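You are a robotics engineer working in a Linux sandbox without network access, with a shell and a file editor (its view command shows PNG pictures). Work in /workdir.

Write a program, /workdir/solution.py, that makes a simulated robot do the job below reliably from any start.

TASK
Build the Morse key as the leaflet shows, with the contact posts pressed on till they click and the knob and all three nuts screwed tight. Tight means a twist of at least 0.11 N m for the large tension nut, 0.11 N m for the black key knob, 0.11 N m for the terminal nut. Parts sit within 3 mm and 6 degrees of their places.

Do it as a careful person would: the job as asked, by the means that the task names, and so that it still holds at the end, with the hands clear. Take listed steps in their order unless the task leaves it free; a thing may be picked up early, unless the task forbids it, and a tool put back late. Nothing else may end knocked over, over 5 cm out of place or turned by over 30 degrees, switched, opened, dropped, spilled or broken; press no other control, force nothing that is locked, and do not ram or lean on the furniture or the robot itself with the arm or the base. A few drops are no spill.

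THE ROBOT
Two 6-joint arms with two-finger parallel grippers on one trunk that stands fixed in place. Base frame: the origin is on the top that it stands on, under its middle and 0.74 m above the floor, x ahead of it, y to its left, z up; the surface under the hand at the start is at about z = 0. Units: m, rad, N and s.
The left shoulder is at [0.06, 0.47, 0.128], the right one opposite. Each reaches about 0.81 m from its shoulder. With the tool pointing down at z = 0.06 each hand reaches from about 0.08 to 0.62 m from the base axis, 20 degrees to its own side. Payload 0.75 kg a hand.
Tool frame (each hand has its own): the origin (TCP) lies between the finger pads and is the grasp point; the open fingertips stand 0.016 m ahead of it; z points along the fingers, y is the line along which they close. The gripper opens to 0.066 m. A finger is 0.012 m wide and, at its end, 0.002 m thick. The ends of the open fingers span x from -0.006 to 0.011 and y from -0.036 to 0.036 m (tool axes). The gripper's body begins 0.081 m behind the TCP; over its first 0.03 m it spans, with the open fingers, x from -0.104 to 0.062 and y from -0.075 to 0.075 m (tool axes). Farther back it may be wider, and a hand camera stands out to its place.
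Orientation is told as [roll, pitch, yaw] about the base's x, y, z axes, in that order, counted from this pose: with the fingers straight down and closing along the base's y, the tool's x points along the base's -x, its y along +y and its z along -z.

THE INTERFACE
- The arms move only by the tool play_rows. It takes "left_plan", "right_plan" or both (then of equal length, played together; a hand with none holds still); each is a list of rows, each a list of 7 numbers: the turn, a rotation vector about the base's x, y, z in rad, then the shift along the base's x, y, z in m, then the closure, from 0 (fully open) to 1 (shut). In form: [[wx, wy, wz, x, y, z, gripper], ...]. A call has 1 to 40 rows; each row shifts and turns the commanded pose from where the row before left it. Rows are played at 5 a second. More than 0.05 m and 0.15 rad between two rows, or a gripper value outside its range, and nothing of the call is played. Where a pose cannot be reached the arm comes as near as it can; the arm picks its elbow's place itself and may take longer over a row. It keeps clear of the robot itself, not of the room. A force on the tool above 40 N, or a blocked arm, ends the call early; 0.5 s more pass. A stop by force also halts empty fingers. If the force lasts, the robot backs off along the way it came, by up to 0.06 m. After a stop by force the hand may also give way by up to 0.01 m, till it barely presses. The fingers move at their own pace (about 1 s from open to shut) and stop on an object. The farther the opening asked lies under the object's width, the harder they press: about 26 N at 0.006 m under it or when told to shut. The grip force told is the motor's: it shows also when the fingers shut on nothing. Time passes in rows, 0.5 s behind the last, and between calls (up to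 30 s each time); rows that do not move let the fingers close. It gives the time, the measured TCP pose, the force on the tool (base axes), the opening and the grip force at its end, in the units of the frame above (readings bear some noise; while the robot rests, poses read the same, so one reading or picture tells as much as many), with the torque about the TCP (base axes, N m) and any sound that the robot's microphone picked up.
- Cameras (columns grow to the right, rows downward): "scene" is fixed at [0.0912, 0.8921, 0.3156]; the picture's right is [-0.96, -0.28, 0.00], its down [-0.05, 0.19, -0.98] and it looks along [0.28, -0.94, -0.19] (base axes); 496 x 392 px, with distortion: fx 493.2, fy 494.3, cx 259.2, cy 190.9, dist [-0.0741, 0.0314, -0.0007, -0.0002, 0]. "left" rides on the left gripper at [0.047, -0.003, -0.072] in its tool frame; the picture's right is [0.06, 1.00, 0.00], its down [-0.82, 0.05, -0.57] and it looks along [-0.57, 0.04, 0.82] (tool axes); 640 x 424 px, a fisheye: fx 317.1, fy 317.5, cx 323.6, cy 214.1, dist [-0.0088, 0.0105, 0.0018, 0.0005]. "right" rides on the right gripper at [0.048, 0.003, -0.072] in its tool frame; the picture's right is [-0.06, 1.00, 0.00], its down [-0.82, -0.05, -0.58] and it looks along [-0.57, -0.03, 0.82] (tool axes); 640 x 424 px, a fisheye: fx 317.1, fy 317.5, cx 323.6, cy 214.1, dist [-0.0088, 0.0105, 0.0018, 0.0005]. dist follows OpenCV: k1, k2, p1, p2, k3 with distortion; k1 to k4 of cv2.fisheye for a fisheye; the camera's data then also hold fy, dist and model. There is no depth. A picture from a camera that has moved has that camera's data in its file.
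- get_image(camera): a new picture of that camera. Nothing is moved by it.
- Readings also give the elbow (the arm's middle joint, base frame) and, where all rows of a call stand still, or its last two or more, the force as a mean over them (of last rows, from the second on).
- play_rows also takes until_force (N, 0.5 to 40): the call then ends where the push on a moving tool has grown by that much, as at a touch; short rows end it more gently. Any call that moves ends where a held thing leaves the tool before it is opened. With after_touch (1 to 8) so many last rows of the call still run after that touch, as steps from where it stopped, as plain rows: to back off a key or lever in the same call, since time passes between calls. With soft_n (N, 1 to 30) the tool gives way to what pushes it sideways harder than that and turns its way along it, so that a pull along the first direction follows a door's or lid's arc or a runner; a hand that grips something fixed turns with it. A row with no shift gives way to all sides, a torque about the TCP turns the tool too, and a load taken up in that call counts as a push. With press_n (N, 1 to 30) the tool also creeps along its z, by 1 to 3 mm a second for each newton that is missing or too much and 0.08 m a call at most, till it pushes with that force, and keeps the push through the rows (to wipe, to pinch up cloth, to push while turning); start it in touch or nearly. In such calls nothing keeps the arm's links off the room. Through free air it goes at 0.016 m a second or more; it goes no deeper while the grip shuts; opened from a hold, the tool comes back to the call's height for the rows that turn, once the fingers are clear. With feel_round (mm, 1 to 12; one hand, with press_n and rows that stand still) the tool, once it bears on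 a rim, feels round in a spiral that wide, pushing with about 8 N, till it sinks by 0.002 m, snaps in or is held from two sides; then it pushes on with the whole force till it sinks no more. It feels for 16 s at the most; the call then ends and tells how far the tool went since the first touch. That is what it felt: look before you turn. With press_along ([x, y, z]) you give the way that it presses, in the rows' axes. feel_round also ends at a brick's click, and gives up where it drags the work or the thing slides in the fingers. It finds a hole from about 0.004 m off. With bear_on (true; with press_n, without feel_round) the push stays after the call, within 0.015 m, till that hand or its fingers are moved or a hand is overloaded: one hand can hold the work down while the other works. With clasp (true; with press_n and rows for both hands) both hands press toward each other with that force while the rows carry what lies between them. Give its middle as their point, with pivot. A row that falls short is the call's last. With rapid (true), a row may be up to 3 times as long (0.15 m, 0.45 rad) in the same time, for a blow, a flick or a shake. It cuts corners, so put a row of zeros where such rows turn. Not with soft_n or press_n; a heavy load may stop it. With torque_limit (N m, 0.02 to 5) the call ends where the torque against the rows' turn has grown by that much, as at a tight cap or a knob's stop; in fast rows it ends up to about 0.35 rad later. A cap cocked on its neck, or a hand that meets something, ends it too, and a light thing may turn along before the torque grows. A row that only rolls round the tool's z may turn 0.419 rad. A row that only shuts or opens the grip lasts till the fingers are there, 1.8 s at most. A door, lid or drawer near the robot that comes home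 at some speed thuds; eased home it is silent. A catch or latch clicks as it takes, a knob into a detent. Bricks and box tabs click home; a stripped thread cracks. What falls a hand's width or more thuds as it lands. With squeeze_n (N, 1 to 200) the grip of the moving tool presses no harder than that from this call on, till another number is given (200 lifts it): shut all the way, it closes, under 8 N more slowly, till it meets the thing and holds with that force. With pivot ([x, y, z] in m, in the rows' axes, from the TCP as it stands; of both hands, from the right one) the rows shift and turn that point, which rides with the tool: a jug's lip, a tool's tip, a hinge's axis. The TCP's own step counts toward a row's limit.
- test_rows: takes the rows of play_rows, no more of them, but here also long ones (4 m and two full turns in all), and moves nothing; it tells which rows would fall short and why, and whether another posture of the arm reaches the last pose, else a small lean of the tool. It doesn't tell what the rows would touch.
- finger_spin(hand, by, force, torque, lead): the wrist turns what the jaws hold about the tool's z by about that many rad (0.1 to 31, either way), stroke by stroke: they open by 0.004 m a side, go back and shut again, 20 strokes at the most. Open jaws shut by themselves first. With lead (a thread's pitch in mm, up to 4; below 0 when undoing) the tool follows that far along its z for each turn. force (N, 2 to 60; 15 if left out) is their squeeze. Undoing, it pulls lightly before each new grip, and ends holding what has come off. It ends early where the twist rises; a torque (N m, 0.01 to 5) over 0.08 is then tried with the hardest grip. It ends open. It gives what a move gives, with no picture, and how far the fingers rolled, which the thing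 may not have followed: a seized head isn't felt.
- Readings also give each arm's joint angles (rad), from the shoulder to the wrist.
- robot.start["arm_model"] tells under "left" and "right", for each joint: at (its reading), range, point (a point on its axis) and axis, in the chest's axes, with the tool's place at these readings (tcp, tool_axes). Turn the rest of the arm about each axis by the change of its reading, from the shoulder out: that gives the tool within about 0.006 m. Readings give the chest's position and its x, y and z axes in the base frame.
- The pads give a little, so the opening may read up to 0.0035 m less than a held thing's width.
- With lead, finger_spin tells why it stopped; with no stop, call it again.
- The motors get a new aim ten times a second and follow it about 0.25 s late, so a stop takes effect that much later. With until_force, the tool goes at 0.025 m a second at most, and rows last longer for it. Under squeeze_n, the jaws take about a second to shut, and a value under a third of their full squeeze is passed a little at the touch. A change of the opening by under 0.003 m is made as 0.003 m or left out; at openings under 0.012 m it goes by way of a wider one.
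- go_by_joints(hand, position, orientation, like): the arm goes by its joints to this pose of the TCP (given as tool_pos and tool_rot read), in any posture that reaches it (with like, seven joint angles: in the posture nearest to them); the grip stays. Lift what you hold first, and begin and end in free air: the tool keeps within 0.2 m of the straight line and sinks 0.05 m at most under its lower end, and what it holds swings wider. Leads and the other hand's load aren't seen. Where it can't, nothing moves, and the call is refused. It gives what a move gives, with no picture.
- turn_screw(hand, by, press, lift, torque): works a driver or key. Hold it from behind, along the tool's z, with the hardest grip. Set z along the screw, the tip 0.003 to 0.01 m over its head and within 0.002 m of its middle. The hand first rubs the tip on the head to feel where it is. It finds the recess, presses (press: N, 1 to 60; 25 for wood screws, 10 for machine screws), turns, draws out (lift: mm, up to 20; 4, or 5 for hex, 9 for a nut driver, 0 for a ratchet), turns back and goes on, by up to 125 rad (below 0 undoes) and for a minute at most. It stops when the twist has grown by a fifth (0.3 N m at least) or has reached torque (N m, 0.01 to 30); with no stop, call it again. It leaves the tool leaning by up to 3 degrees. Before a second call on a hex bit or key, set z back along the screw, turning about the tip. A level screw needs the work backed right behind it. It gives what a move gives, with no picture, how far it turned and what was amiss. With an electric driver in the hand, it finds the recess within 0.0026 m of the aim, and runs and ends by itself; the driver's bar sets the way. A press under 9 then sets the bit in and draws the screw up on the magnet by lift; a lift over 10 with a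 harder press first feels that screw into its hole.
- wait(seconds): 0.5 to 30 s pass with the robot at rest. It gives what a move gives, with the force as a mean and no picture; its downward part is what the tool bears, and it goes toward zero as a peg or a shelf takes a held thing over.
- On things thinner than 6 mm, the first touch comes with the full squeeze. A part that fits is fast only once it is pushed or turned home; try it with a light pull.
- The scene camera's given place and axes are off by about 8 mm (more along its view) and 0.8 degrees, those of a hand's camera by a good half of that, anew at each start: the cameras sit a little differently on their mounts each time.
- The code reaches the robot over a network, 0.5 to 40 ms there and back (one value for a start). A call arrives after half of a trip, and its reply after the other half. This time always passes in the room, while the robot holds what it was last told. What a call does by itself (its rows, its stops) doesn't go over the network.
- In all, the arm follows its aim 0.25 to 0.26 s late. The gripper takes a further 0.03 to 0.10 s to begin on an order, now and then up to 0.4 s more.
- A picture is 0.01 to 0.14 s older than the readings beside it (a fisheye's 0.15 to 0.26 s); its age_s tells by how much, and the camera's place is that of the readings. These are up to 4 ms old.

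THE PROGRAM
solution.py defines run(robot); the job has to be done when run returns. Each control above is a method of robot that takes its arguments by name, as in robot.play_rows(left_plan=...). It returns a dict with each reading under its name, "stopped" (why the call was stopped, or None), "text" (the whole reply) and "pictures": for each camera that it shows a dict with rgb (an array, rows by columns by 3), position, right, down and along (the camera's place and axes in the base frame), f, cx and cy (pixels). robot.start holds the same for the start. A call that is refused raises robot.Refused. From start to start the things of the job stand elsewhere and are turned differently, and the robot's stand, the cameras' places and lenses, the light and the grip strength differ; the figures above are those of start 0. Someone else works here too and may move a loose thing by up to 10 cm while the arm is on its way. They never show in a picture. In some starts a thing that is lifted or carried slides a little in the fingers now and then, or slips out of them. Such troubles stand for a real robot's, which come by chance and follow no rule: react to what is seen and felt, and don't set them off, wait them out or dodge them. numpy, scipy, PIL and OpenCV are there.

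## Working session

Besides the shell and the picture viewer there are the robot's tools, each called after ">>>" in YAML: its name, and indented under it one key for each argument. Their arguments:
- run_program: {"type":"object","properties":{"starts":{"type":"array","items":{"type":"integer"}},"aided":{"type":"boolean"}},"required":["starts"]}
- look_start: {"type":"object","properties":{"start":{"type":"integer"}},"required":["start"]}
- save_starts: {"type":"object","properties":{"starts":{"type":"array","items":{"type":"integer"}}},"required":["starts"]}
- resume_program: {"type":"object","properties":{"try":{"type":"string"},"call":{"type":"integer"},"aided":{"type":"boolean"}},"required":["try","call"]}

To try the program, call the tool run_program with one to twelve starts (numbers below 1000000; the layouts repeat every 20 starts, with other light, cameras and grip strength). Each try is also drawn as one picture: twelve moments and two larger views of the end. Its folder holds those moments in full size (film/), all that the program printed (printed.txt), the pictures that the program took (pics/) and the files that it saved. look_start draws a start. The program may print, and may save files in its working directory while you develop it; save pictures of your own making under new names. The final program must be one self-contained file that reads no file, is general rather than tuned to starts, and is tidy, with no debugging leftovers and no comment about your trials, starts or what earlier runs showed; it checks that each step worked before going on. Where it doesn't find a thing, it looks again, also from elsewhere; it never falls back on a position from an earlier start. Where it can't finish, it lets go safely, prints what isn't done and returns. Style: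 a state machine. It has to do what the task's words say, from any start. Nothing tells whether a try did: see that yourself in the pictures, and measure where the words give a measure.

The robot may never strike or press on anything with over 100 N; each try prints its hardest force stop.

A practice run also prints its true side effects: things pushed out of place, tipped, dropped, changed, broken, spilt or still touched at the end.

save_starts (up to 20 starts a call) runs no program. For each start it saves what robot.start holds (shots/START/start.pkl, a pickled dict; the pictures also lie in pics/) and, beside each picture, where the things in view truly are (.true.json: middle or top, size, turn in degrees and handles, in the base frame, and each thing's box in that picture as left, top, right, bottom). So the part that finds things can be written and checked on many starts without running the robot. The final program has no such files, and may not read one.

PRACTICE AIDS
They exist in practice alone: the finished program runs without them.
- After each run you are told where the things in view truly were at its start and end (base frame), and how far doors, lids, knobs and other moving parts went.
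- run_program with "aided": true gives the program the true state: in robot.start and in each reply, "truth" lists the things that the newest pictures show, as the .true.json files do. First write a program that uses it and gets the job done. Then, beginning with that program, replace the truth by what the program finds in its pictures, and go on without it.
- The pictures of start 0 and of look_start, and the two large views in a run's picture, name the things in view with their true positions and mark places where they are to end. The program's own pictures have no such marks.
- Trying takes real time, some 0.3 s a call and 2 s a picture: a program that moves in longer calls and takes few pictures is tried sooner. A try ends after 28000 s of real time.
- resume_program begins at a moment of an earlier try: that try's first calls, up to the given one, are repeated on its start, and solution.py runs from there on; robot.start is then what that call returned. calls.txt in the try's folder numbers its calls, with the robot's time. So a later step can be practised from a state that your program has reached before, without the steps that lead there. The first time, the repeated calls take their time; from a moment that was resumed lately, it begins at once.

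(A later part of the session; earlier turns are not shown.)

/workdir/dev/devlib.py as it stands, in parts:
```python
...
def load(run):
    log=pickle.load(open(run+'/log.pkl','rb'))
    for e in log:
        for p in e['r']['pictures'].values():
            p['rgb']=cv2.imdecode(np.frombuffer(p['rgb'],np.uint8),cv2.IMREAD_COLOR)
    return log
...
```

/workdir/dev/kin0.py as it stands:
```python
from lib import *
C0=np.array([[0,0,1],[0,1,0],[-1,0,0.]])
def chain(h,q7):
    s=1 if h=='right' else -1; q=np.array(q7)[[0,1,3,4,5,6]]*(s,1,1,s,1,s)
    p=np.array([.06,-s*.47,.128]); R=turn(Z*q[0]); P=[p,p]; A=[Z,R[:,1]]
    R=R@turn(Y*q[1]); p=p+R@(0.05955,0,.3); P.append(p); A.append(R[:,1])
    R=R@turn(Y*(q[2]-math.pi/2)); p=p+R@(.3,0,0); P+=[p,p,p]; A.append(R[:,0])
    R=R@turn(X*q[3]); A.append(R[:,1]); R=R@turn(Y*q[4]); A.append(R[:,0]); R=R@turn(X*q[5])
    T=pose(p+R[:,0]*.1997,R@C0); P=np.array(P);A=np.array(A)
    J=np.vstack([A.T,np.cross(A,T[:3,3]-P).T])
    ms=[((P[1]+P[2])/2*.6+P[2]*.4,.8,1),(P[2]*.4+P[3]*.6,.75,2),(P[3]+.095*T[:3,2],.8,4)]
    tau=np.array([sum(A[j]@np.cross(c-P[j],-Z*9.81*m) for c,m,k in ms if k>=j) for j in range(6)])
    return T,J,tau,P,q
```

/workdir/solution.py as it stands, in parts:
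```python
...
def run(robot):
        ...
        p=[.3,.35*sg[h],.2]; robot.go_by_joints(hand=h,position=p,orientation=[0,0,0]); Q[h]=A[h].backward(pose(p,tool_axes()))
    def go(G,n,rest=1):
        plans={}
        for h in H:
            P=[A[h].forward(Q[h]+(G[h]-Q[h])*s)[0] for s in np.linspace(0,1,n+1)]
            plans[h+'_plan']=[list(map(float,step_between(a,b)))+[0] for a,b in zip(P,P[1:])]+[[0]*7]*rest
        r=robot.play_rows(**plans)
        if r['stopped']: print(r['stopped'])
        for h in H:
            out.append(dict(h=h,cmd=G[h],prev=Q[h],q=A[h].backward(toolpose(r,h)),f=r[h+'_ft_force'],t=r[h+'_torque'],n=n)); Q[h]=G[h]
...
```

>>> run_program:
  starts: [3,12,20]
  aided: true

```text
start 3: the program crashed; ended at 21 s after 12 calls; force stops 0; side effects: none; picture: runs/007_start3/film.png
truly, at the start (base frame, m): brass bearing cradle middle [0.494, -0.047, 0.027], turned 51.0 degrees; coil spring middle [0.344, -0.171, 0.02], turned 153.0 degrees; brass key lever middle [0.362, -0.245, 0.03], turned -90.0 degrees; white bush middle [0.465, 0.181, 0.014], turned -20.0 degrees; brown finger plate middle [0.43, -0.31, 0.02], turned -90.0 degrees; green collar middle [0.469, 0.241, 0.007], turned 1.0 degrees; red collar middle [0.269, -0.235, 0.015], turned -69.0 degrees; contact post middle [0.486, -0.099, 0.017], turned 67.0 degrees; contact post middle [0.489, -0.189, 0.017], turned -121.0 degrees; large tension nut middle [0.38, -0.175, 0.017], turned -90.0 degrees; black key knob middle [0.34, -0.31, 0.024], turned -90.0 degrees; terminal nut middle [0.301, 0.073, 0.017], turned -54.0 degrees; terminal nut middle [0.236, -0.015, 0.017], turned 100.0 degrees; morse key base middle [0.37, -0.07, 0.043], turned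 -90.0 degrees; beige job board middle [0.37, -0.07, 0.012], turned -90.0 degrees; morse key leaflet middle [0.638, -0.04, 0.133], turned -91.0 degrees
truly, at the end (base frame, m): brass bearing cradle middle [0.494, -0.047, 0.027], turned 51.0 degrees; coil spring middle [0.344, -0.171, 0.02], turned 153.0 degrees; brass key lever middle [0.362, -0.245, 0.03], turned -90.0 degrees; white bush middle [0.465, 0.181, 0.014], turned -20.0 degrees; brown finger plate middle [0.43, -0.31, 0.02], turned -90.0 degrees; green collar middle [0.469, 0.241, 0.007], turned 1.0 degrees; red collar middle [0.269, -0.235, 0.015], turned -69.0 degrees; contact post middle [0.486, -0.099, 0.017], turned 67.0 degrees; contact post middle [0.489, -0.189, 0.017], turned -121.0 degrees; large tension nut middle [0.38, -0.175, 0.017], turned -90.0 degrees; black key knob middle [0.34, -0.31, 0.024], turned -90.0 degrees; terminal nut middle [0.301, 0.073, 0.017], turned -54.0 degrees; terminal nut middle [0.236, -0.015, 0.017], turned 100.0 degrees; duster middle [0.352, 0.401, 0.018], its own corners [[0.282, 0.376, 0.001], [0.23, 0.428, 0.007], [0.5, 0.407, 0.001], [0.378, 0.286, 0.001]], 28% lying open; morse key base middle [0.37, -0.07, 0.043], turned -90.0 degrees; beige job board middle [0.37, -0.07, 0.012], turned -90.0 degrees
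Traceback (most recent call last):
  File "solution.py", line 33, in run
    go({h:Q[h]+s for h in H},3); go({h:Q[h]-s*1.2 for h in H},3); go({h:Q[h]-s*.05 for h in H},1); go({h:Q[h]+s*1.1 for h in H},1,0)
                                                                                                   ~~^^^^^^^^^^^^^^^^^^^^^^^^^^^^^^^
  File "solution.py", line 17, in go
    r=robot.play_rows(**plans)
Refused: row 1 steps farther than a row can; nothing moved

start 12: the program crashed; ended at 13 s after 7 calls; force stops 0; side effects: none; picture: runs/007_start12/film.png
truly, at the start (base frame, m): brass bearing cradle middle [0.494, 0.026, 0.027], turned -177.0 degrees; coil spring middle [0.335, 0.413, 0.006], turned -6.0 degrees; brass key lever middle [0.362, -0.095, 0.03], turned -90.0 degrees; white bush middle [0.321, 0.286, 0.014], turned 126.0 degrees; brown finger plate middle [0.43, -0.16, 0.02], turned -90.0 degrees; green collar middle [0.422, 0.392, 0.007], turned 139.0 degrees; red collar middle [0.271, -0.064, 0.015], turned -4.0 degrees; contact post middle [0.407, 0.192, 0.017], turned 0.0 degrees; contact post middle [0.446, 0.155, 0.017], turned -43.0 degrees; large tension nut middle [0.502, -0.166, 0.017], turned -90.0 degrees; black key knob middle [0.534, -0.237, 0.014], turned 7.0 degrees; terminal nut middle [0.286, 0.276, 0.017], turned -160.0 degrees; terminal nut middle [0.232, 0.269, 0.017], turned 165.0 degrees; morse key base middle [0.37, 0.08, 0.043], turned -90.0 degrees; beige job board middle [0.37, 0.08, 0.012], turned -90.0 degrees; morse key leaflet middle [0.635, 0.08, 0.133], turned -90.0 degrees
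truly, at the end (base frame, m): brass bearing cradle middle [0.494, 0.026, 0.027], turned -177.0 degrees; coil spring middle [0.335, 0.413, 0.006], turned -6.0 degrees; brass key lever middle [0.362, -0.095, 0.03], turned -90.0 degrees; white bush middle [0.321, 0.286, 0.014], turned 126.0 degrees; brown finger plate middle [0.43, -0.16, 0.02], turned -90.0 degrees; green collar middle [0.422, 0.392, 0.007], turned 139.0 degrees; red collar middle [0.271, -0.064, 0.015], turned -4.0 degrees; contact post middle [0.407, 0.192, 0.017], turned 0.0 degrees; contact post middle [0.446, 0.155, 0.017], turned -43.0 degrees; large tension nut middle [0.502, -0.166, 0.017], turned -90.0 degrees; black key knob middle [0.534, -0.237, 0.014], turned 7.0 degrees; terminal nut middle [0.286, 0.276, 0.017], turned -160.0 degrees; terminal nut middle [0.232, 0.269, 0.017], turned 165.0 degrees; morse key base middle [0.37, 0.08, 0.043], turned -90.0 degrees; beige job board middle [0.37, 0.08, 0.012], turned -90.0 degrees; morse key leaflet middle [0.635, 0.08, 0.133], turned -90.0 degrees
Traceback (most recent call last):
  File "solution.py", line 33, in run
    go({h:Q[h]+s for h in H},3); go({h:Q[h]-s*1.2 for h in H},3); go({h:Q[h]-s*.05 for h in H},1); go({h:Q[h]+s*1.1 for h in H},1,0)
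                                                                                                   ~~^^^^^^^^^^^^^^^^^^^^^^^^^^^^^^^
  File "solution.py", line 17, in go
    r=robot.play_rows(**plans)
Refused: row 1 steps farther than a row can; nothing moved

start 20: the program crashed; ended at 30 s after 17 calls; force stops 0; side effects: none; picture: runs/007_start20/film.png
truly, at the start (base frame, m): brass bearing cradle middle [0.495, 0.172, 0.027], turned -175.0 degrees; coil spring middle [0.444, 0.303, 0.02], turned -106.0 degrees; brass key lever middle [0.475, -0.275, 0.021], turned -14.0 degrees; white bush middle [0.288, 0.225, 0.014], turned -96.0 degrees; brown finger plate middle [0.43, -0.21, 0.02], turned -90.0 degrees; green collar middle [0.325, 0.31, 0.015], turned 23.0 degrees; red collar middle [0.254, -0.087, 0.015], turned -18.0 degrees; contact post middle [0.407, 0.203, 0.017], turned -119.0 degrees; contact post middle [0.533, -0.011, 0.007], turned -57.0 degrees; large tension nut middle [0.342, 0.116, 0.017], turned -87.0 degrees; black key knob middle [0.346, -0.111, 0.024], turned 8.0 degrees; terminal nut middle [0.254, 0.148, 0.017], turned 58.0 degrees; terminal nut middle [0.286, 0.304, 0.017], turned 135.0 degrees; morse key base middle [0.37, 0.03, 0.043], turned -90.0 degrees; beige job board middle [0.37, 0.03, 0.012], turned -90.0 degrees; duster middle [0.352, 0.501, 0.018], its own corners [[0.282, 0.476, 0.001], [0.23, 0.528, 0.007], [0.5, 0.506, 0.001], [0.378, 0.386, 0.001]], 28% lying open
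truly, at the end (base frame, m): brass bearing cradle middle [0.495, 0.172, 0.027], turned -175.0 degrees; coil spring middle [0.444, 0.303, 0.02], turned -106.0 degrees; brass key lever middle [0.475, -0.275, 0.021], turned -14.0 degrees; white bush middle [0.288, 0.225, 0.014], turned -96.0 degrees; brown finger plate middle [0.43, -0.21, 0.02], turned -90.0 degrees; green collar middle [0.325, 0.31, 0.015], turned 23.0 degrees; red collar middle [0.254, -0.087, 0.015], turned -18.0 degrees; contact post middle [0.407, 0.203, 0.017], turned -119.0 degrees; contact post middle [0.533, -0.011, 0.007], turned -57.0 degrees; large tension nut middle [0.342, 0.116, 0.017], turned -87.0 degrees; black key knob middle [0.346, -0.111, 0.024], turned 8.0 degrees; terminal nut middle [0.254, 0.148, 0.017], turned 58.0 degrees; terminal nut middle [0.286, 0.304, 0.017], turned 135.0 degrees; morse key base middle [0.37, 0.03, 0.043], turned -90.0 degrees; beige job board middle [0.37, 0.03, 0.012], turned -90.0 degrees; morse key leaflet middle [0.646, 0.034, 0.133], turned -90.0 degrees
Traceback (most recent call last):
  File "solution.py", line 33, in run
    go({h:Q[h]+s for h in H},3); go({h:Q[h]-s*1.2 for h in H},3); go({h:Q[h]-s*.05 for h in H},1); go({h:Q[h]+s*1.1 for h in H},1,0)
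                                                                                                   ~~^^^^^^^^^^^^^^^^^^^^^^^^^^^^^^^
  File "solution.py", line 17, in go
    r=robot.play_rows(**plans)
Refused: row 1 steps farther than a row can; nothing moved
```

```bash
cd /workdir; sed -i 's/go({h:Q\[h\]-s\*.05 for h in H},1); go({h:Q\[h\]+s\*1.1 for h in H},1,0)/go({h:Q[h]-s*.05 for h in H},1); go({h:Q[h]+s*1.1 for h in H},2,0)/; s/\[\[0\]\*7\]\*rest/[[0]*7]*rest/' solution.py; sed -i 's/^    def go(G,n,rest=1):/    def go(G,n,rest=1):\n        for h in H:\n            P=[A[h].forward(Q[h]+(G[h]-Q[h])*s)[0] for s in np.linspace(0,1,21)]; S=np.array([step_between(a,b) for a,b in zip(P,P[1:])])\n            n=max(n,int(20*max(np.linalg.norm(S[:,:3],axis=1).max()\/.145,np.linalg.norm(S[:,3:],axis=1).max()\/.048))+1)/' solution.py; sed -i 's/go(G,int(max.*$/go(G,2)/' solution.py; tail -22 solution.py | head -8
```

```text
        plans={}
        for h in H:
            P=[A[h].forward(Q[h]+(G[h]-Q[h])*s)[0] for s in np.linspace(0,1,n+1)]
            plans[h+'_plan']=[list(map(float,step_between(a,b)))+[0] for a,b in zip(P,P[1:])]+[[0]*7]*rest
        r=robot.play_rows(**plans)
        if r['stopped']: print(r['stopped'])
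        for h in H:
            out.append(dict(h=h,cmd=G[h],prev=Q[h],q=A[h].backward(toolpose(r,h)),f=r[h+'_ft_force'],t=r[h+'_torque'],n=n)); Q[h]=G[h]
```

>>> run_program:
  starts: [3,12]
  aided: true

```text
start 3: the program ran to its end; ended at 107 s after 72 calls; force stops 0; side effects: none; picture: runs/008_start3/film.png
truly, at the start (base frame, m): brass bearing cradle middle [0.494, -0.047, 0.027], turned 51.0 degrees; coil spring middle [0.344, -0.171, 0.02], turned 153.0 degrees; brass key lever middle [0.362, -0.245, 0.03], turned -90.0 degrees; white bush middle [0.465, 0.181, 0.014], turned -20.0 degrees; brown finger plate middle [0.43, -0.31, 0.02], turned -90.0 degrees; green collar middle [0.469, 0.241, 0.007], turned 1.0 degrees; red collar middle [0.269, -0.235, 0.015], turned -69.0 degrees; contact post middle [0.486, -0.099, 0.017], turned 67.0 degrees; contact post middle [0.489, -0.189, 0.017], turned -121.0 degrees; large tension nut middle [0.38, -0.175, 0.017], turned -90.0 degrees; black key knob middle [0.34, -0.31, 0.024], turned -90.0 degrees; terminal nut middle [0.301, 0.073, 0.017], turned -54.0 degrees; terminal nut middle [0.236, -0.015, 0.017], turned 100.0 degrees; morse key base middle [0.37, -0.07, 0.043], turned -90.0 degrees; beige job board middle [0.37, -0.07, 0.012], turned -90.0 degrees; morse key leaflet middle [0.638, -0.04, 0.133], turned -91.0 degrees
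truly, at the end (base frame, m): brass bearing cradle middle [0.494, -0.047, 0.027], turned 51.0 degrees; coil spring middle [0.344, -0.171, 0.02], turned 153.0 degrees; brass key lever middle [0.362, -0.245, 0.03], turned -90.0 degrees; white bush middle [0.465, 0.181, 0.014], turned -20.0 degrees; brown finger plate middle [0.43, -0.31, 0.02], turned -90.0 degrees; green collar middle [0.469, 0.241, 0.007], turned 1.0 degrees; red collar middle [0.269, -0.235, 0.015], turned -69.0 degrees; contact post middle [0.486, -0.099, 0.017], turned 67.0 degrees; contact post middle [0.489, -0.189, 0.017], turned -121.0 degrees; large tension nut middle [0.38, -0.175, 0.017], turned -90.0 degrees; black key knob middle [0.34, -0.31, 0.024], turned -90.0 degrees; terminal nut middle [0.301, 0.073, 0.017], turned -54.0 degrees; terminal nut middle [0.236, -0.015, 0.017], turned 100.0 degrees; morse key base middle [0.37, -0.07, 0.043], turned -90.0 degrees; duster middle [0.352, 0.401, 0.018], its own corners [[0.282, 0.376, 0.001], [0.23, 0.428, 0.007], [0.5, 0.407, 0.001], [0.378, 0.286, 0.001]], 28% lying open; beige job board middle [0.37, -0.07, 0.012], turned -90.0 degrees

start 12: the program ran to its end; ended at 116 s after 72 calls; force stops 0; side effects: none; picture: runs/008_start12/film.png
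truly, at the start (base frame, m): brass bearing cradle middle [0.494, 0.026, 0.027], turned -177.0 degrees; coil spring middle [0.335, 0.413, 0.006], turned -6.0 degrees; brass key lever middle [0.362, -0.095, 0.03], turned -90.0 degrees; white bush middle [0.321, 0.286, 0.014], turned 126.0 degrees; brown finger plate middle [0.43, -0.16, 0.02], turned -90.0 degrees; green collar middle [0.422, 0.392, 0.007], turned 139.0 degrees; red collar middle [0.271, -0.064, 0.015], turned -4.0 degrees; contact post middle [0.407, 0.192, 0.017], turned 0.0 degrees; contact post middle [0.446, 0.155, 0.017], turned -43.0 degrees; large tension nut middle [0.502, -0.166, 0.017], turned -90.0 degrees; black key knob middle [0.534, -0.237, 0.014], turned 7.0 degrees; terminal nut middle [0.286, 0.276, 0.017], turned -160.0 degrees; terminal nut middle [0.232, 0.269, 0.017], turned 165.0 degrees; morse key base middle [0.37, 0.08, 0.043], turned -90.0 degrees; beige job board middle [0.37, 0.08, 0.012], turned -90.0 degrees; morse key leaflet middle [0.635, 0.08, 0.133], turned -90.0 degrees
truly, at the end (base frame, m): brass bearing cradle middle [0.494, 0.026, 0.027], turned -177.0 degrees; coil spring middle [0.335, 0.413, 0.006], turned -6.0 degrees; brass key lever middle [0.362, -0.095, 0.03], turned -90.0 degrees; white bush middle [0.321, 0.286, 0.014], turned 126.0 degrees; brown finger plate middle [0.43, -0.16, 0.02], turned -90.0 degrees; green collar middle [0.422, 0.392, 0.007], turned 139.0 degrees; red collar middle [0.271, -0.064, 0.015], turned -4.0 degrees; contact post middle [0.407, 0.192, 0.017], turned 0.0 degrees; contact post middle [0.446, 0.155, 0.017], turned -43.0 degrees; large tension nut middle [0.502, -0.166, 0.017], turned -90.0 degrees; black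 key knob middle [0.534, -0.237, 0.014], turned 7.0 degrees; terminal nut middle [0.286, 0.276, 0.017], turned -160.0 degrees; terminal nut middle [0.232, 0.269, 0.017], turned 165.0 degrees; morse key base middle [0.37, 0.08, 0.043], turned -90.0 degrees; beige job board middle [0.37, 0.08, 0.012], turned -90.0 degrees; morse key leaflet middle [0.635, 0.08, 0.133], turned -90.0 degrees
```

```bash
cd /workdir; cat > tmp/p.py <<'EOF'
import sys; sys.path.insert(0,'/workdir/dev')
from kin0 import *; import pickle
try:
    import matplotlib; print('mpl')
except Exception as e: pass
for run in('runs/008_start3','runs/008_start12'):
  O=pickle.load(open(run+'/out.pkl','rb'))
  for h in('left','right'):
    L=[o for o in O if o['h']==h]; print(run,h)
    rows=[]
    for k in range(0,len(L),5):
        g,a,b,c,d=L[k:k+5]; s=np.sign(a['cmd']-a['prev'])
        ea=a['q']-a['cmd']; eb=b['q']-b['cmd']; ed=d['q']-d['cmd']
        q=g['cmd']; q7=np.insert(q,2,0); tau=chain('right',q7)[2]
        rows.append((q,tau,(ea+eb)/2*1e3,(eb-ea)/2*s*1e3,(ea-ed)*s*1e3,(c['q']-c['cmd']-ea)*s*1e3))
    q,tau,sag,half,nr,one=map(np.array,zip(*rows))
    if h=='right' and '3' in run[-1]:
        for r in sorted(rows,key=lambda r:r[1][1]): print(r[0],r[1][[1,2,4]],'sag',r[2].round(0),'half',r[3].round(0))
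    print(' sag mean',sag.mean(0),'sd',sag.std(0)); print(' half mean',half.mean(0),'sd',half.std(0)); print(' extra lag w/o rest',nr.mean(0),' one-row',one.mean(0),one.std(0))
    for j in(1,2,4):
        A=np.c_[np.ones(len(q)),tau[:,j]]; c,*_=np.linalg.lstsq(A,sag[:,j],rcond=None); A2=np.abs(A); c2,*_=np.linalg.lstsq(A2,half[:,j],rcond=None)
        print('  j',j,'sag',c,(A@c-sag[:,j]).std().round(1),'half',c2,(A2@c2-half[:,j]).std().round(1))
EOF
python tmp/p.py
```

```text
runs/008_start3 left
 sag mean [ 1.17 16.05  4.41 -1.15  2.42  0.96] sd [2.81 4.73 2.05 1.85 3.09 3.46]
 half mean [ 2.62 14.73  5.83  2.05  4.37  4.71] sd [1.77 2.84 1.91 1.95 2.33 3.12]
 extra lag w/o rest [1.08 0.66 0.16 2.34 0.31 1.81]  one-row [ 4.67 28.88 11.34  4.4   9.22  8.74] [3.19 6.22 4.79 3.25 5.28 6.55]
  j 1 sag [2.38 2.98] 1.5 half [8.14 1.43] 1.8
  j 2 sag [11.41 -1.95] 2.0 half [15.18 -2.6 ] 1.9
  j 4 sag [ 1.61 15.04] 2.8 half [ 4.69 -6.01] 2.3
runs/008_start3 right
[-0.24 -0.46  2.39  0.    1.21  1.01] [1.82 3.44 0.  ] sag [ 8.  3. 10. -0.  0. 10.] half [ 0. 14.  7.  4.  7.  1.]
[ 0.11 -0.36  2.21  0.    1.3   0.46] [2.49 3.54 0.  ] sag [ 3.  6.  8. -2. -1.  2.] half [ 7. 11.  7.  5.  5.  6.]
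[ 0.06 -0.35  2.16  0.    1.34 -0.1 ] [2.59 3.58 0.  ] sag [ 1.  8.  9. -0.  0.  3.] half [ 6. 14. 11.  5.  9.  7.]
[ 0.23 -0.31  2.33 -0.61  0.8   1.21] [2.87 3.58 0.15] sag [ 6. 16.  5. -2.  2. 10.] half [ 5. 11.  7. -3.  7. -0.]
[-0.13 -0.28  2.01 -0.06  1.44 -1.1 ] [ 3.07  3.61 -0.02] sag [ 3.  5. 12.  0. -0.  4.] half [ 1. 13.  9.  2.  4.  4.]
[-0.   -0.22  1.93  0.18  1.62  0.74] [ 3.37  3.5  -0.14] sag [-2.  9.  9. -1. -1. -2.] half [ 4. 14.  4.  3.  8.  7.]
[-0.19 -0.14  1.86  0.    1.42  0.06] [4.01 3.64 0.  ] sag [-0. 15.  7. -0. -2. -0.] half [-2. 13.  7.  5.  6.  6.]
[0.13 0.1  1.69 0.09 1.56 0.4 ] [ 5.3   3.43 -0.16] sag [-2. 17.  2.  1.  5. -1.] half [ 3. 15.  8.  3.  5.  2.]
[ 0.5   0.18  1.46  0.    1.5  -0.45] [5.98 3.67 0.  ] sag [-1. 27. -4.  1.  5. -0.] half [ 2. 23. -1.  4. -1.  3.]
[ 0.59  0.29  1.53  0.    1.32 -0.38] [6.52 3.56 0.  ] sag [ 2. 22.  5. -0. -0.  0.] half [ 2. 16.  5.  4.  6.  1.]
[ 0.66  0.35  1.37  0.    1.42 -0.44] [6.93 3.64 0.  ] sag [ 1. 24.  8. -1.  2.  2.] half [ 0. 15. 12.  5. -3.  2.]
[ 0.71  0.39  1.22 -0.16  1.63 -1.02] [ 7.09  3.6  -0.07] sag [ 3. 18. 14. -2. -4.  5.] half [ 3. 17.  4.  4.  2.  2.]
[0.75 0.48 1.15 0.   1.51 1.38] [7.63 3.67 0.  ] sag [ 3. 31. -5. -0.  7. -0.] half [ 2. 23. 12.  4.  7.  5.]
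[ 0.75  0.49  1.07  0.    1.59 -0.51] [7.66 3.68 0.  ] sag [ 4. 25.  7. -2. -2.  5.] half [ 4. 18. 12.  4.  2.  1.]
 sag mean [ 2.09 16.22  6.22 -0.59  0.77  2.7 ] sd [2.65 8.69 5.27 1.14 2.98 3.54]
 half mean [ 2.72 15.48  7.57  3.42  4.47  3.38] sd [2.3  3.62 3.57 2.03 3.34 2.37]
 extra lag w/o rest [ 0.78  2.65 -0.13  0.5   3.06  3.43]  one-row [ 5.37 29.05 14.12  6.1   7.4   4.48] [4.49 7.48 6.79 5.18 5.9  6.35]
  j 1 sag [-2.3   3.85] 3.6 half [9.42 1.26] 2.5
  j 2 sag [ 74.63 -19.1 ] 5.1 half [-13.87   5.99] 3.5
  j 4 sag [0.84 4.2 ] 3.0 half [ 3.97 13.1 ] 3.2
runs/008_start12 left
 sag mean [-0.11 16.64  4.55  0.22  1.09  0.26] sd [1.83 7.36 3.42 2.31 2.25 2.72]
 half mean [ 2.46 16.01  7.83  2.47  5.64  2.76] sd [1.12 2.74 2.39 1.28 1.27 2.06]
 extra lag w/o rest [ 0.59  0.7   0.49  0.03 -1.42 -1.11]  one-row [ 4.89 32.2  14.22  5.23 10.29  6.24] [1.63 5.33 3.9  2.57 2.59 4.18]
  j 1 sag [0.36 3.35] 2.3 half [11.07  1.02] 1.7
  j 2 sag [25.08 -5.85] 3.3 half [10.74 -0.83] 2.4
  j 4 sag [1.3  6.37] 2.1 half [ 6.07 -6.35] 1.1
runs/008_start12 right
 sag mean [ 0.93 18.66  3.53 -1.59  2.01  1.67] sd [1.56 6.71 3.69 1.86 2.03 2.12]
 half mean [ 2.18 15.61  5.83  2.58  5.23  3.24] sd [1.88 2.9  1.76 1.99 2.21 2.53]
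 extra lag w/o rest [1.16 1.41 0.68 1.37 1.38 1.3 ]  one-row [ 4.24 30.58 11.33  5.01  9.07  5.85] [3.12 6.34 3.53 3.34 3.24 4.99]
  j 1 sag [1.25 3.36] 2.4 half [8.14 1.44] 1.1
  j 2 sag [-48.7   14.55] 3.3 half [-14.72   5.72] 1.7
  j 4 sag [ 2.   -8.29] 1.9 half [5.23 0.02] 2.2
```

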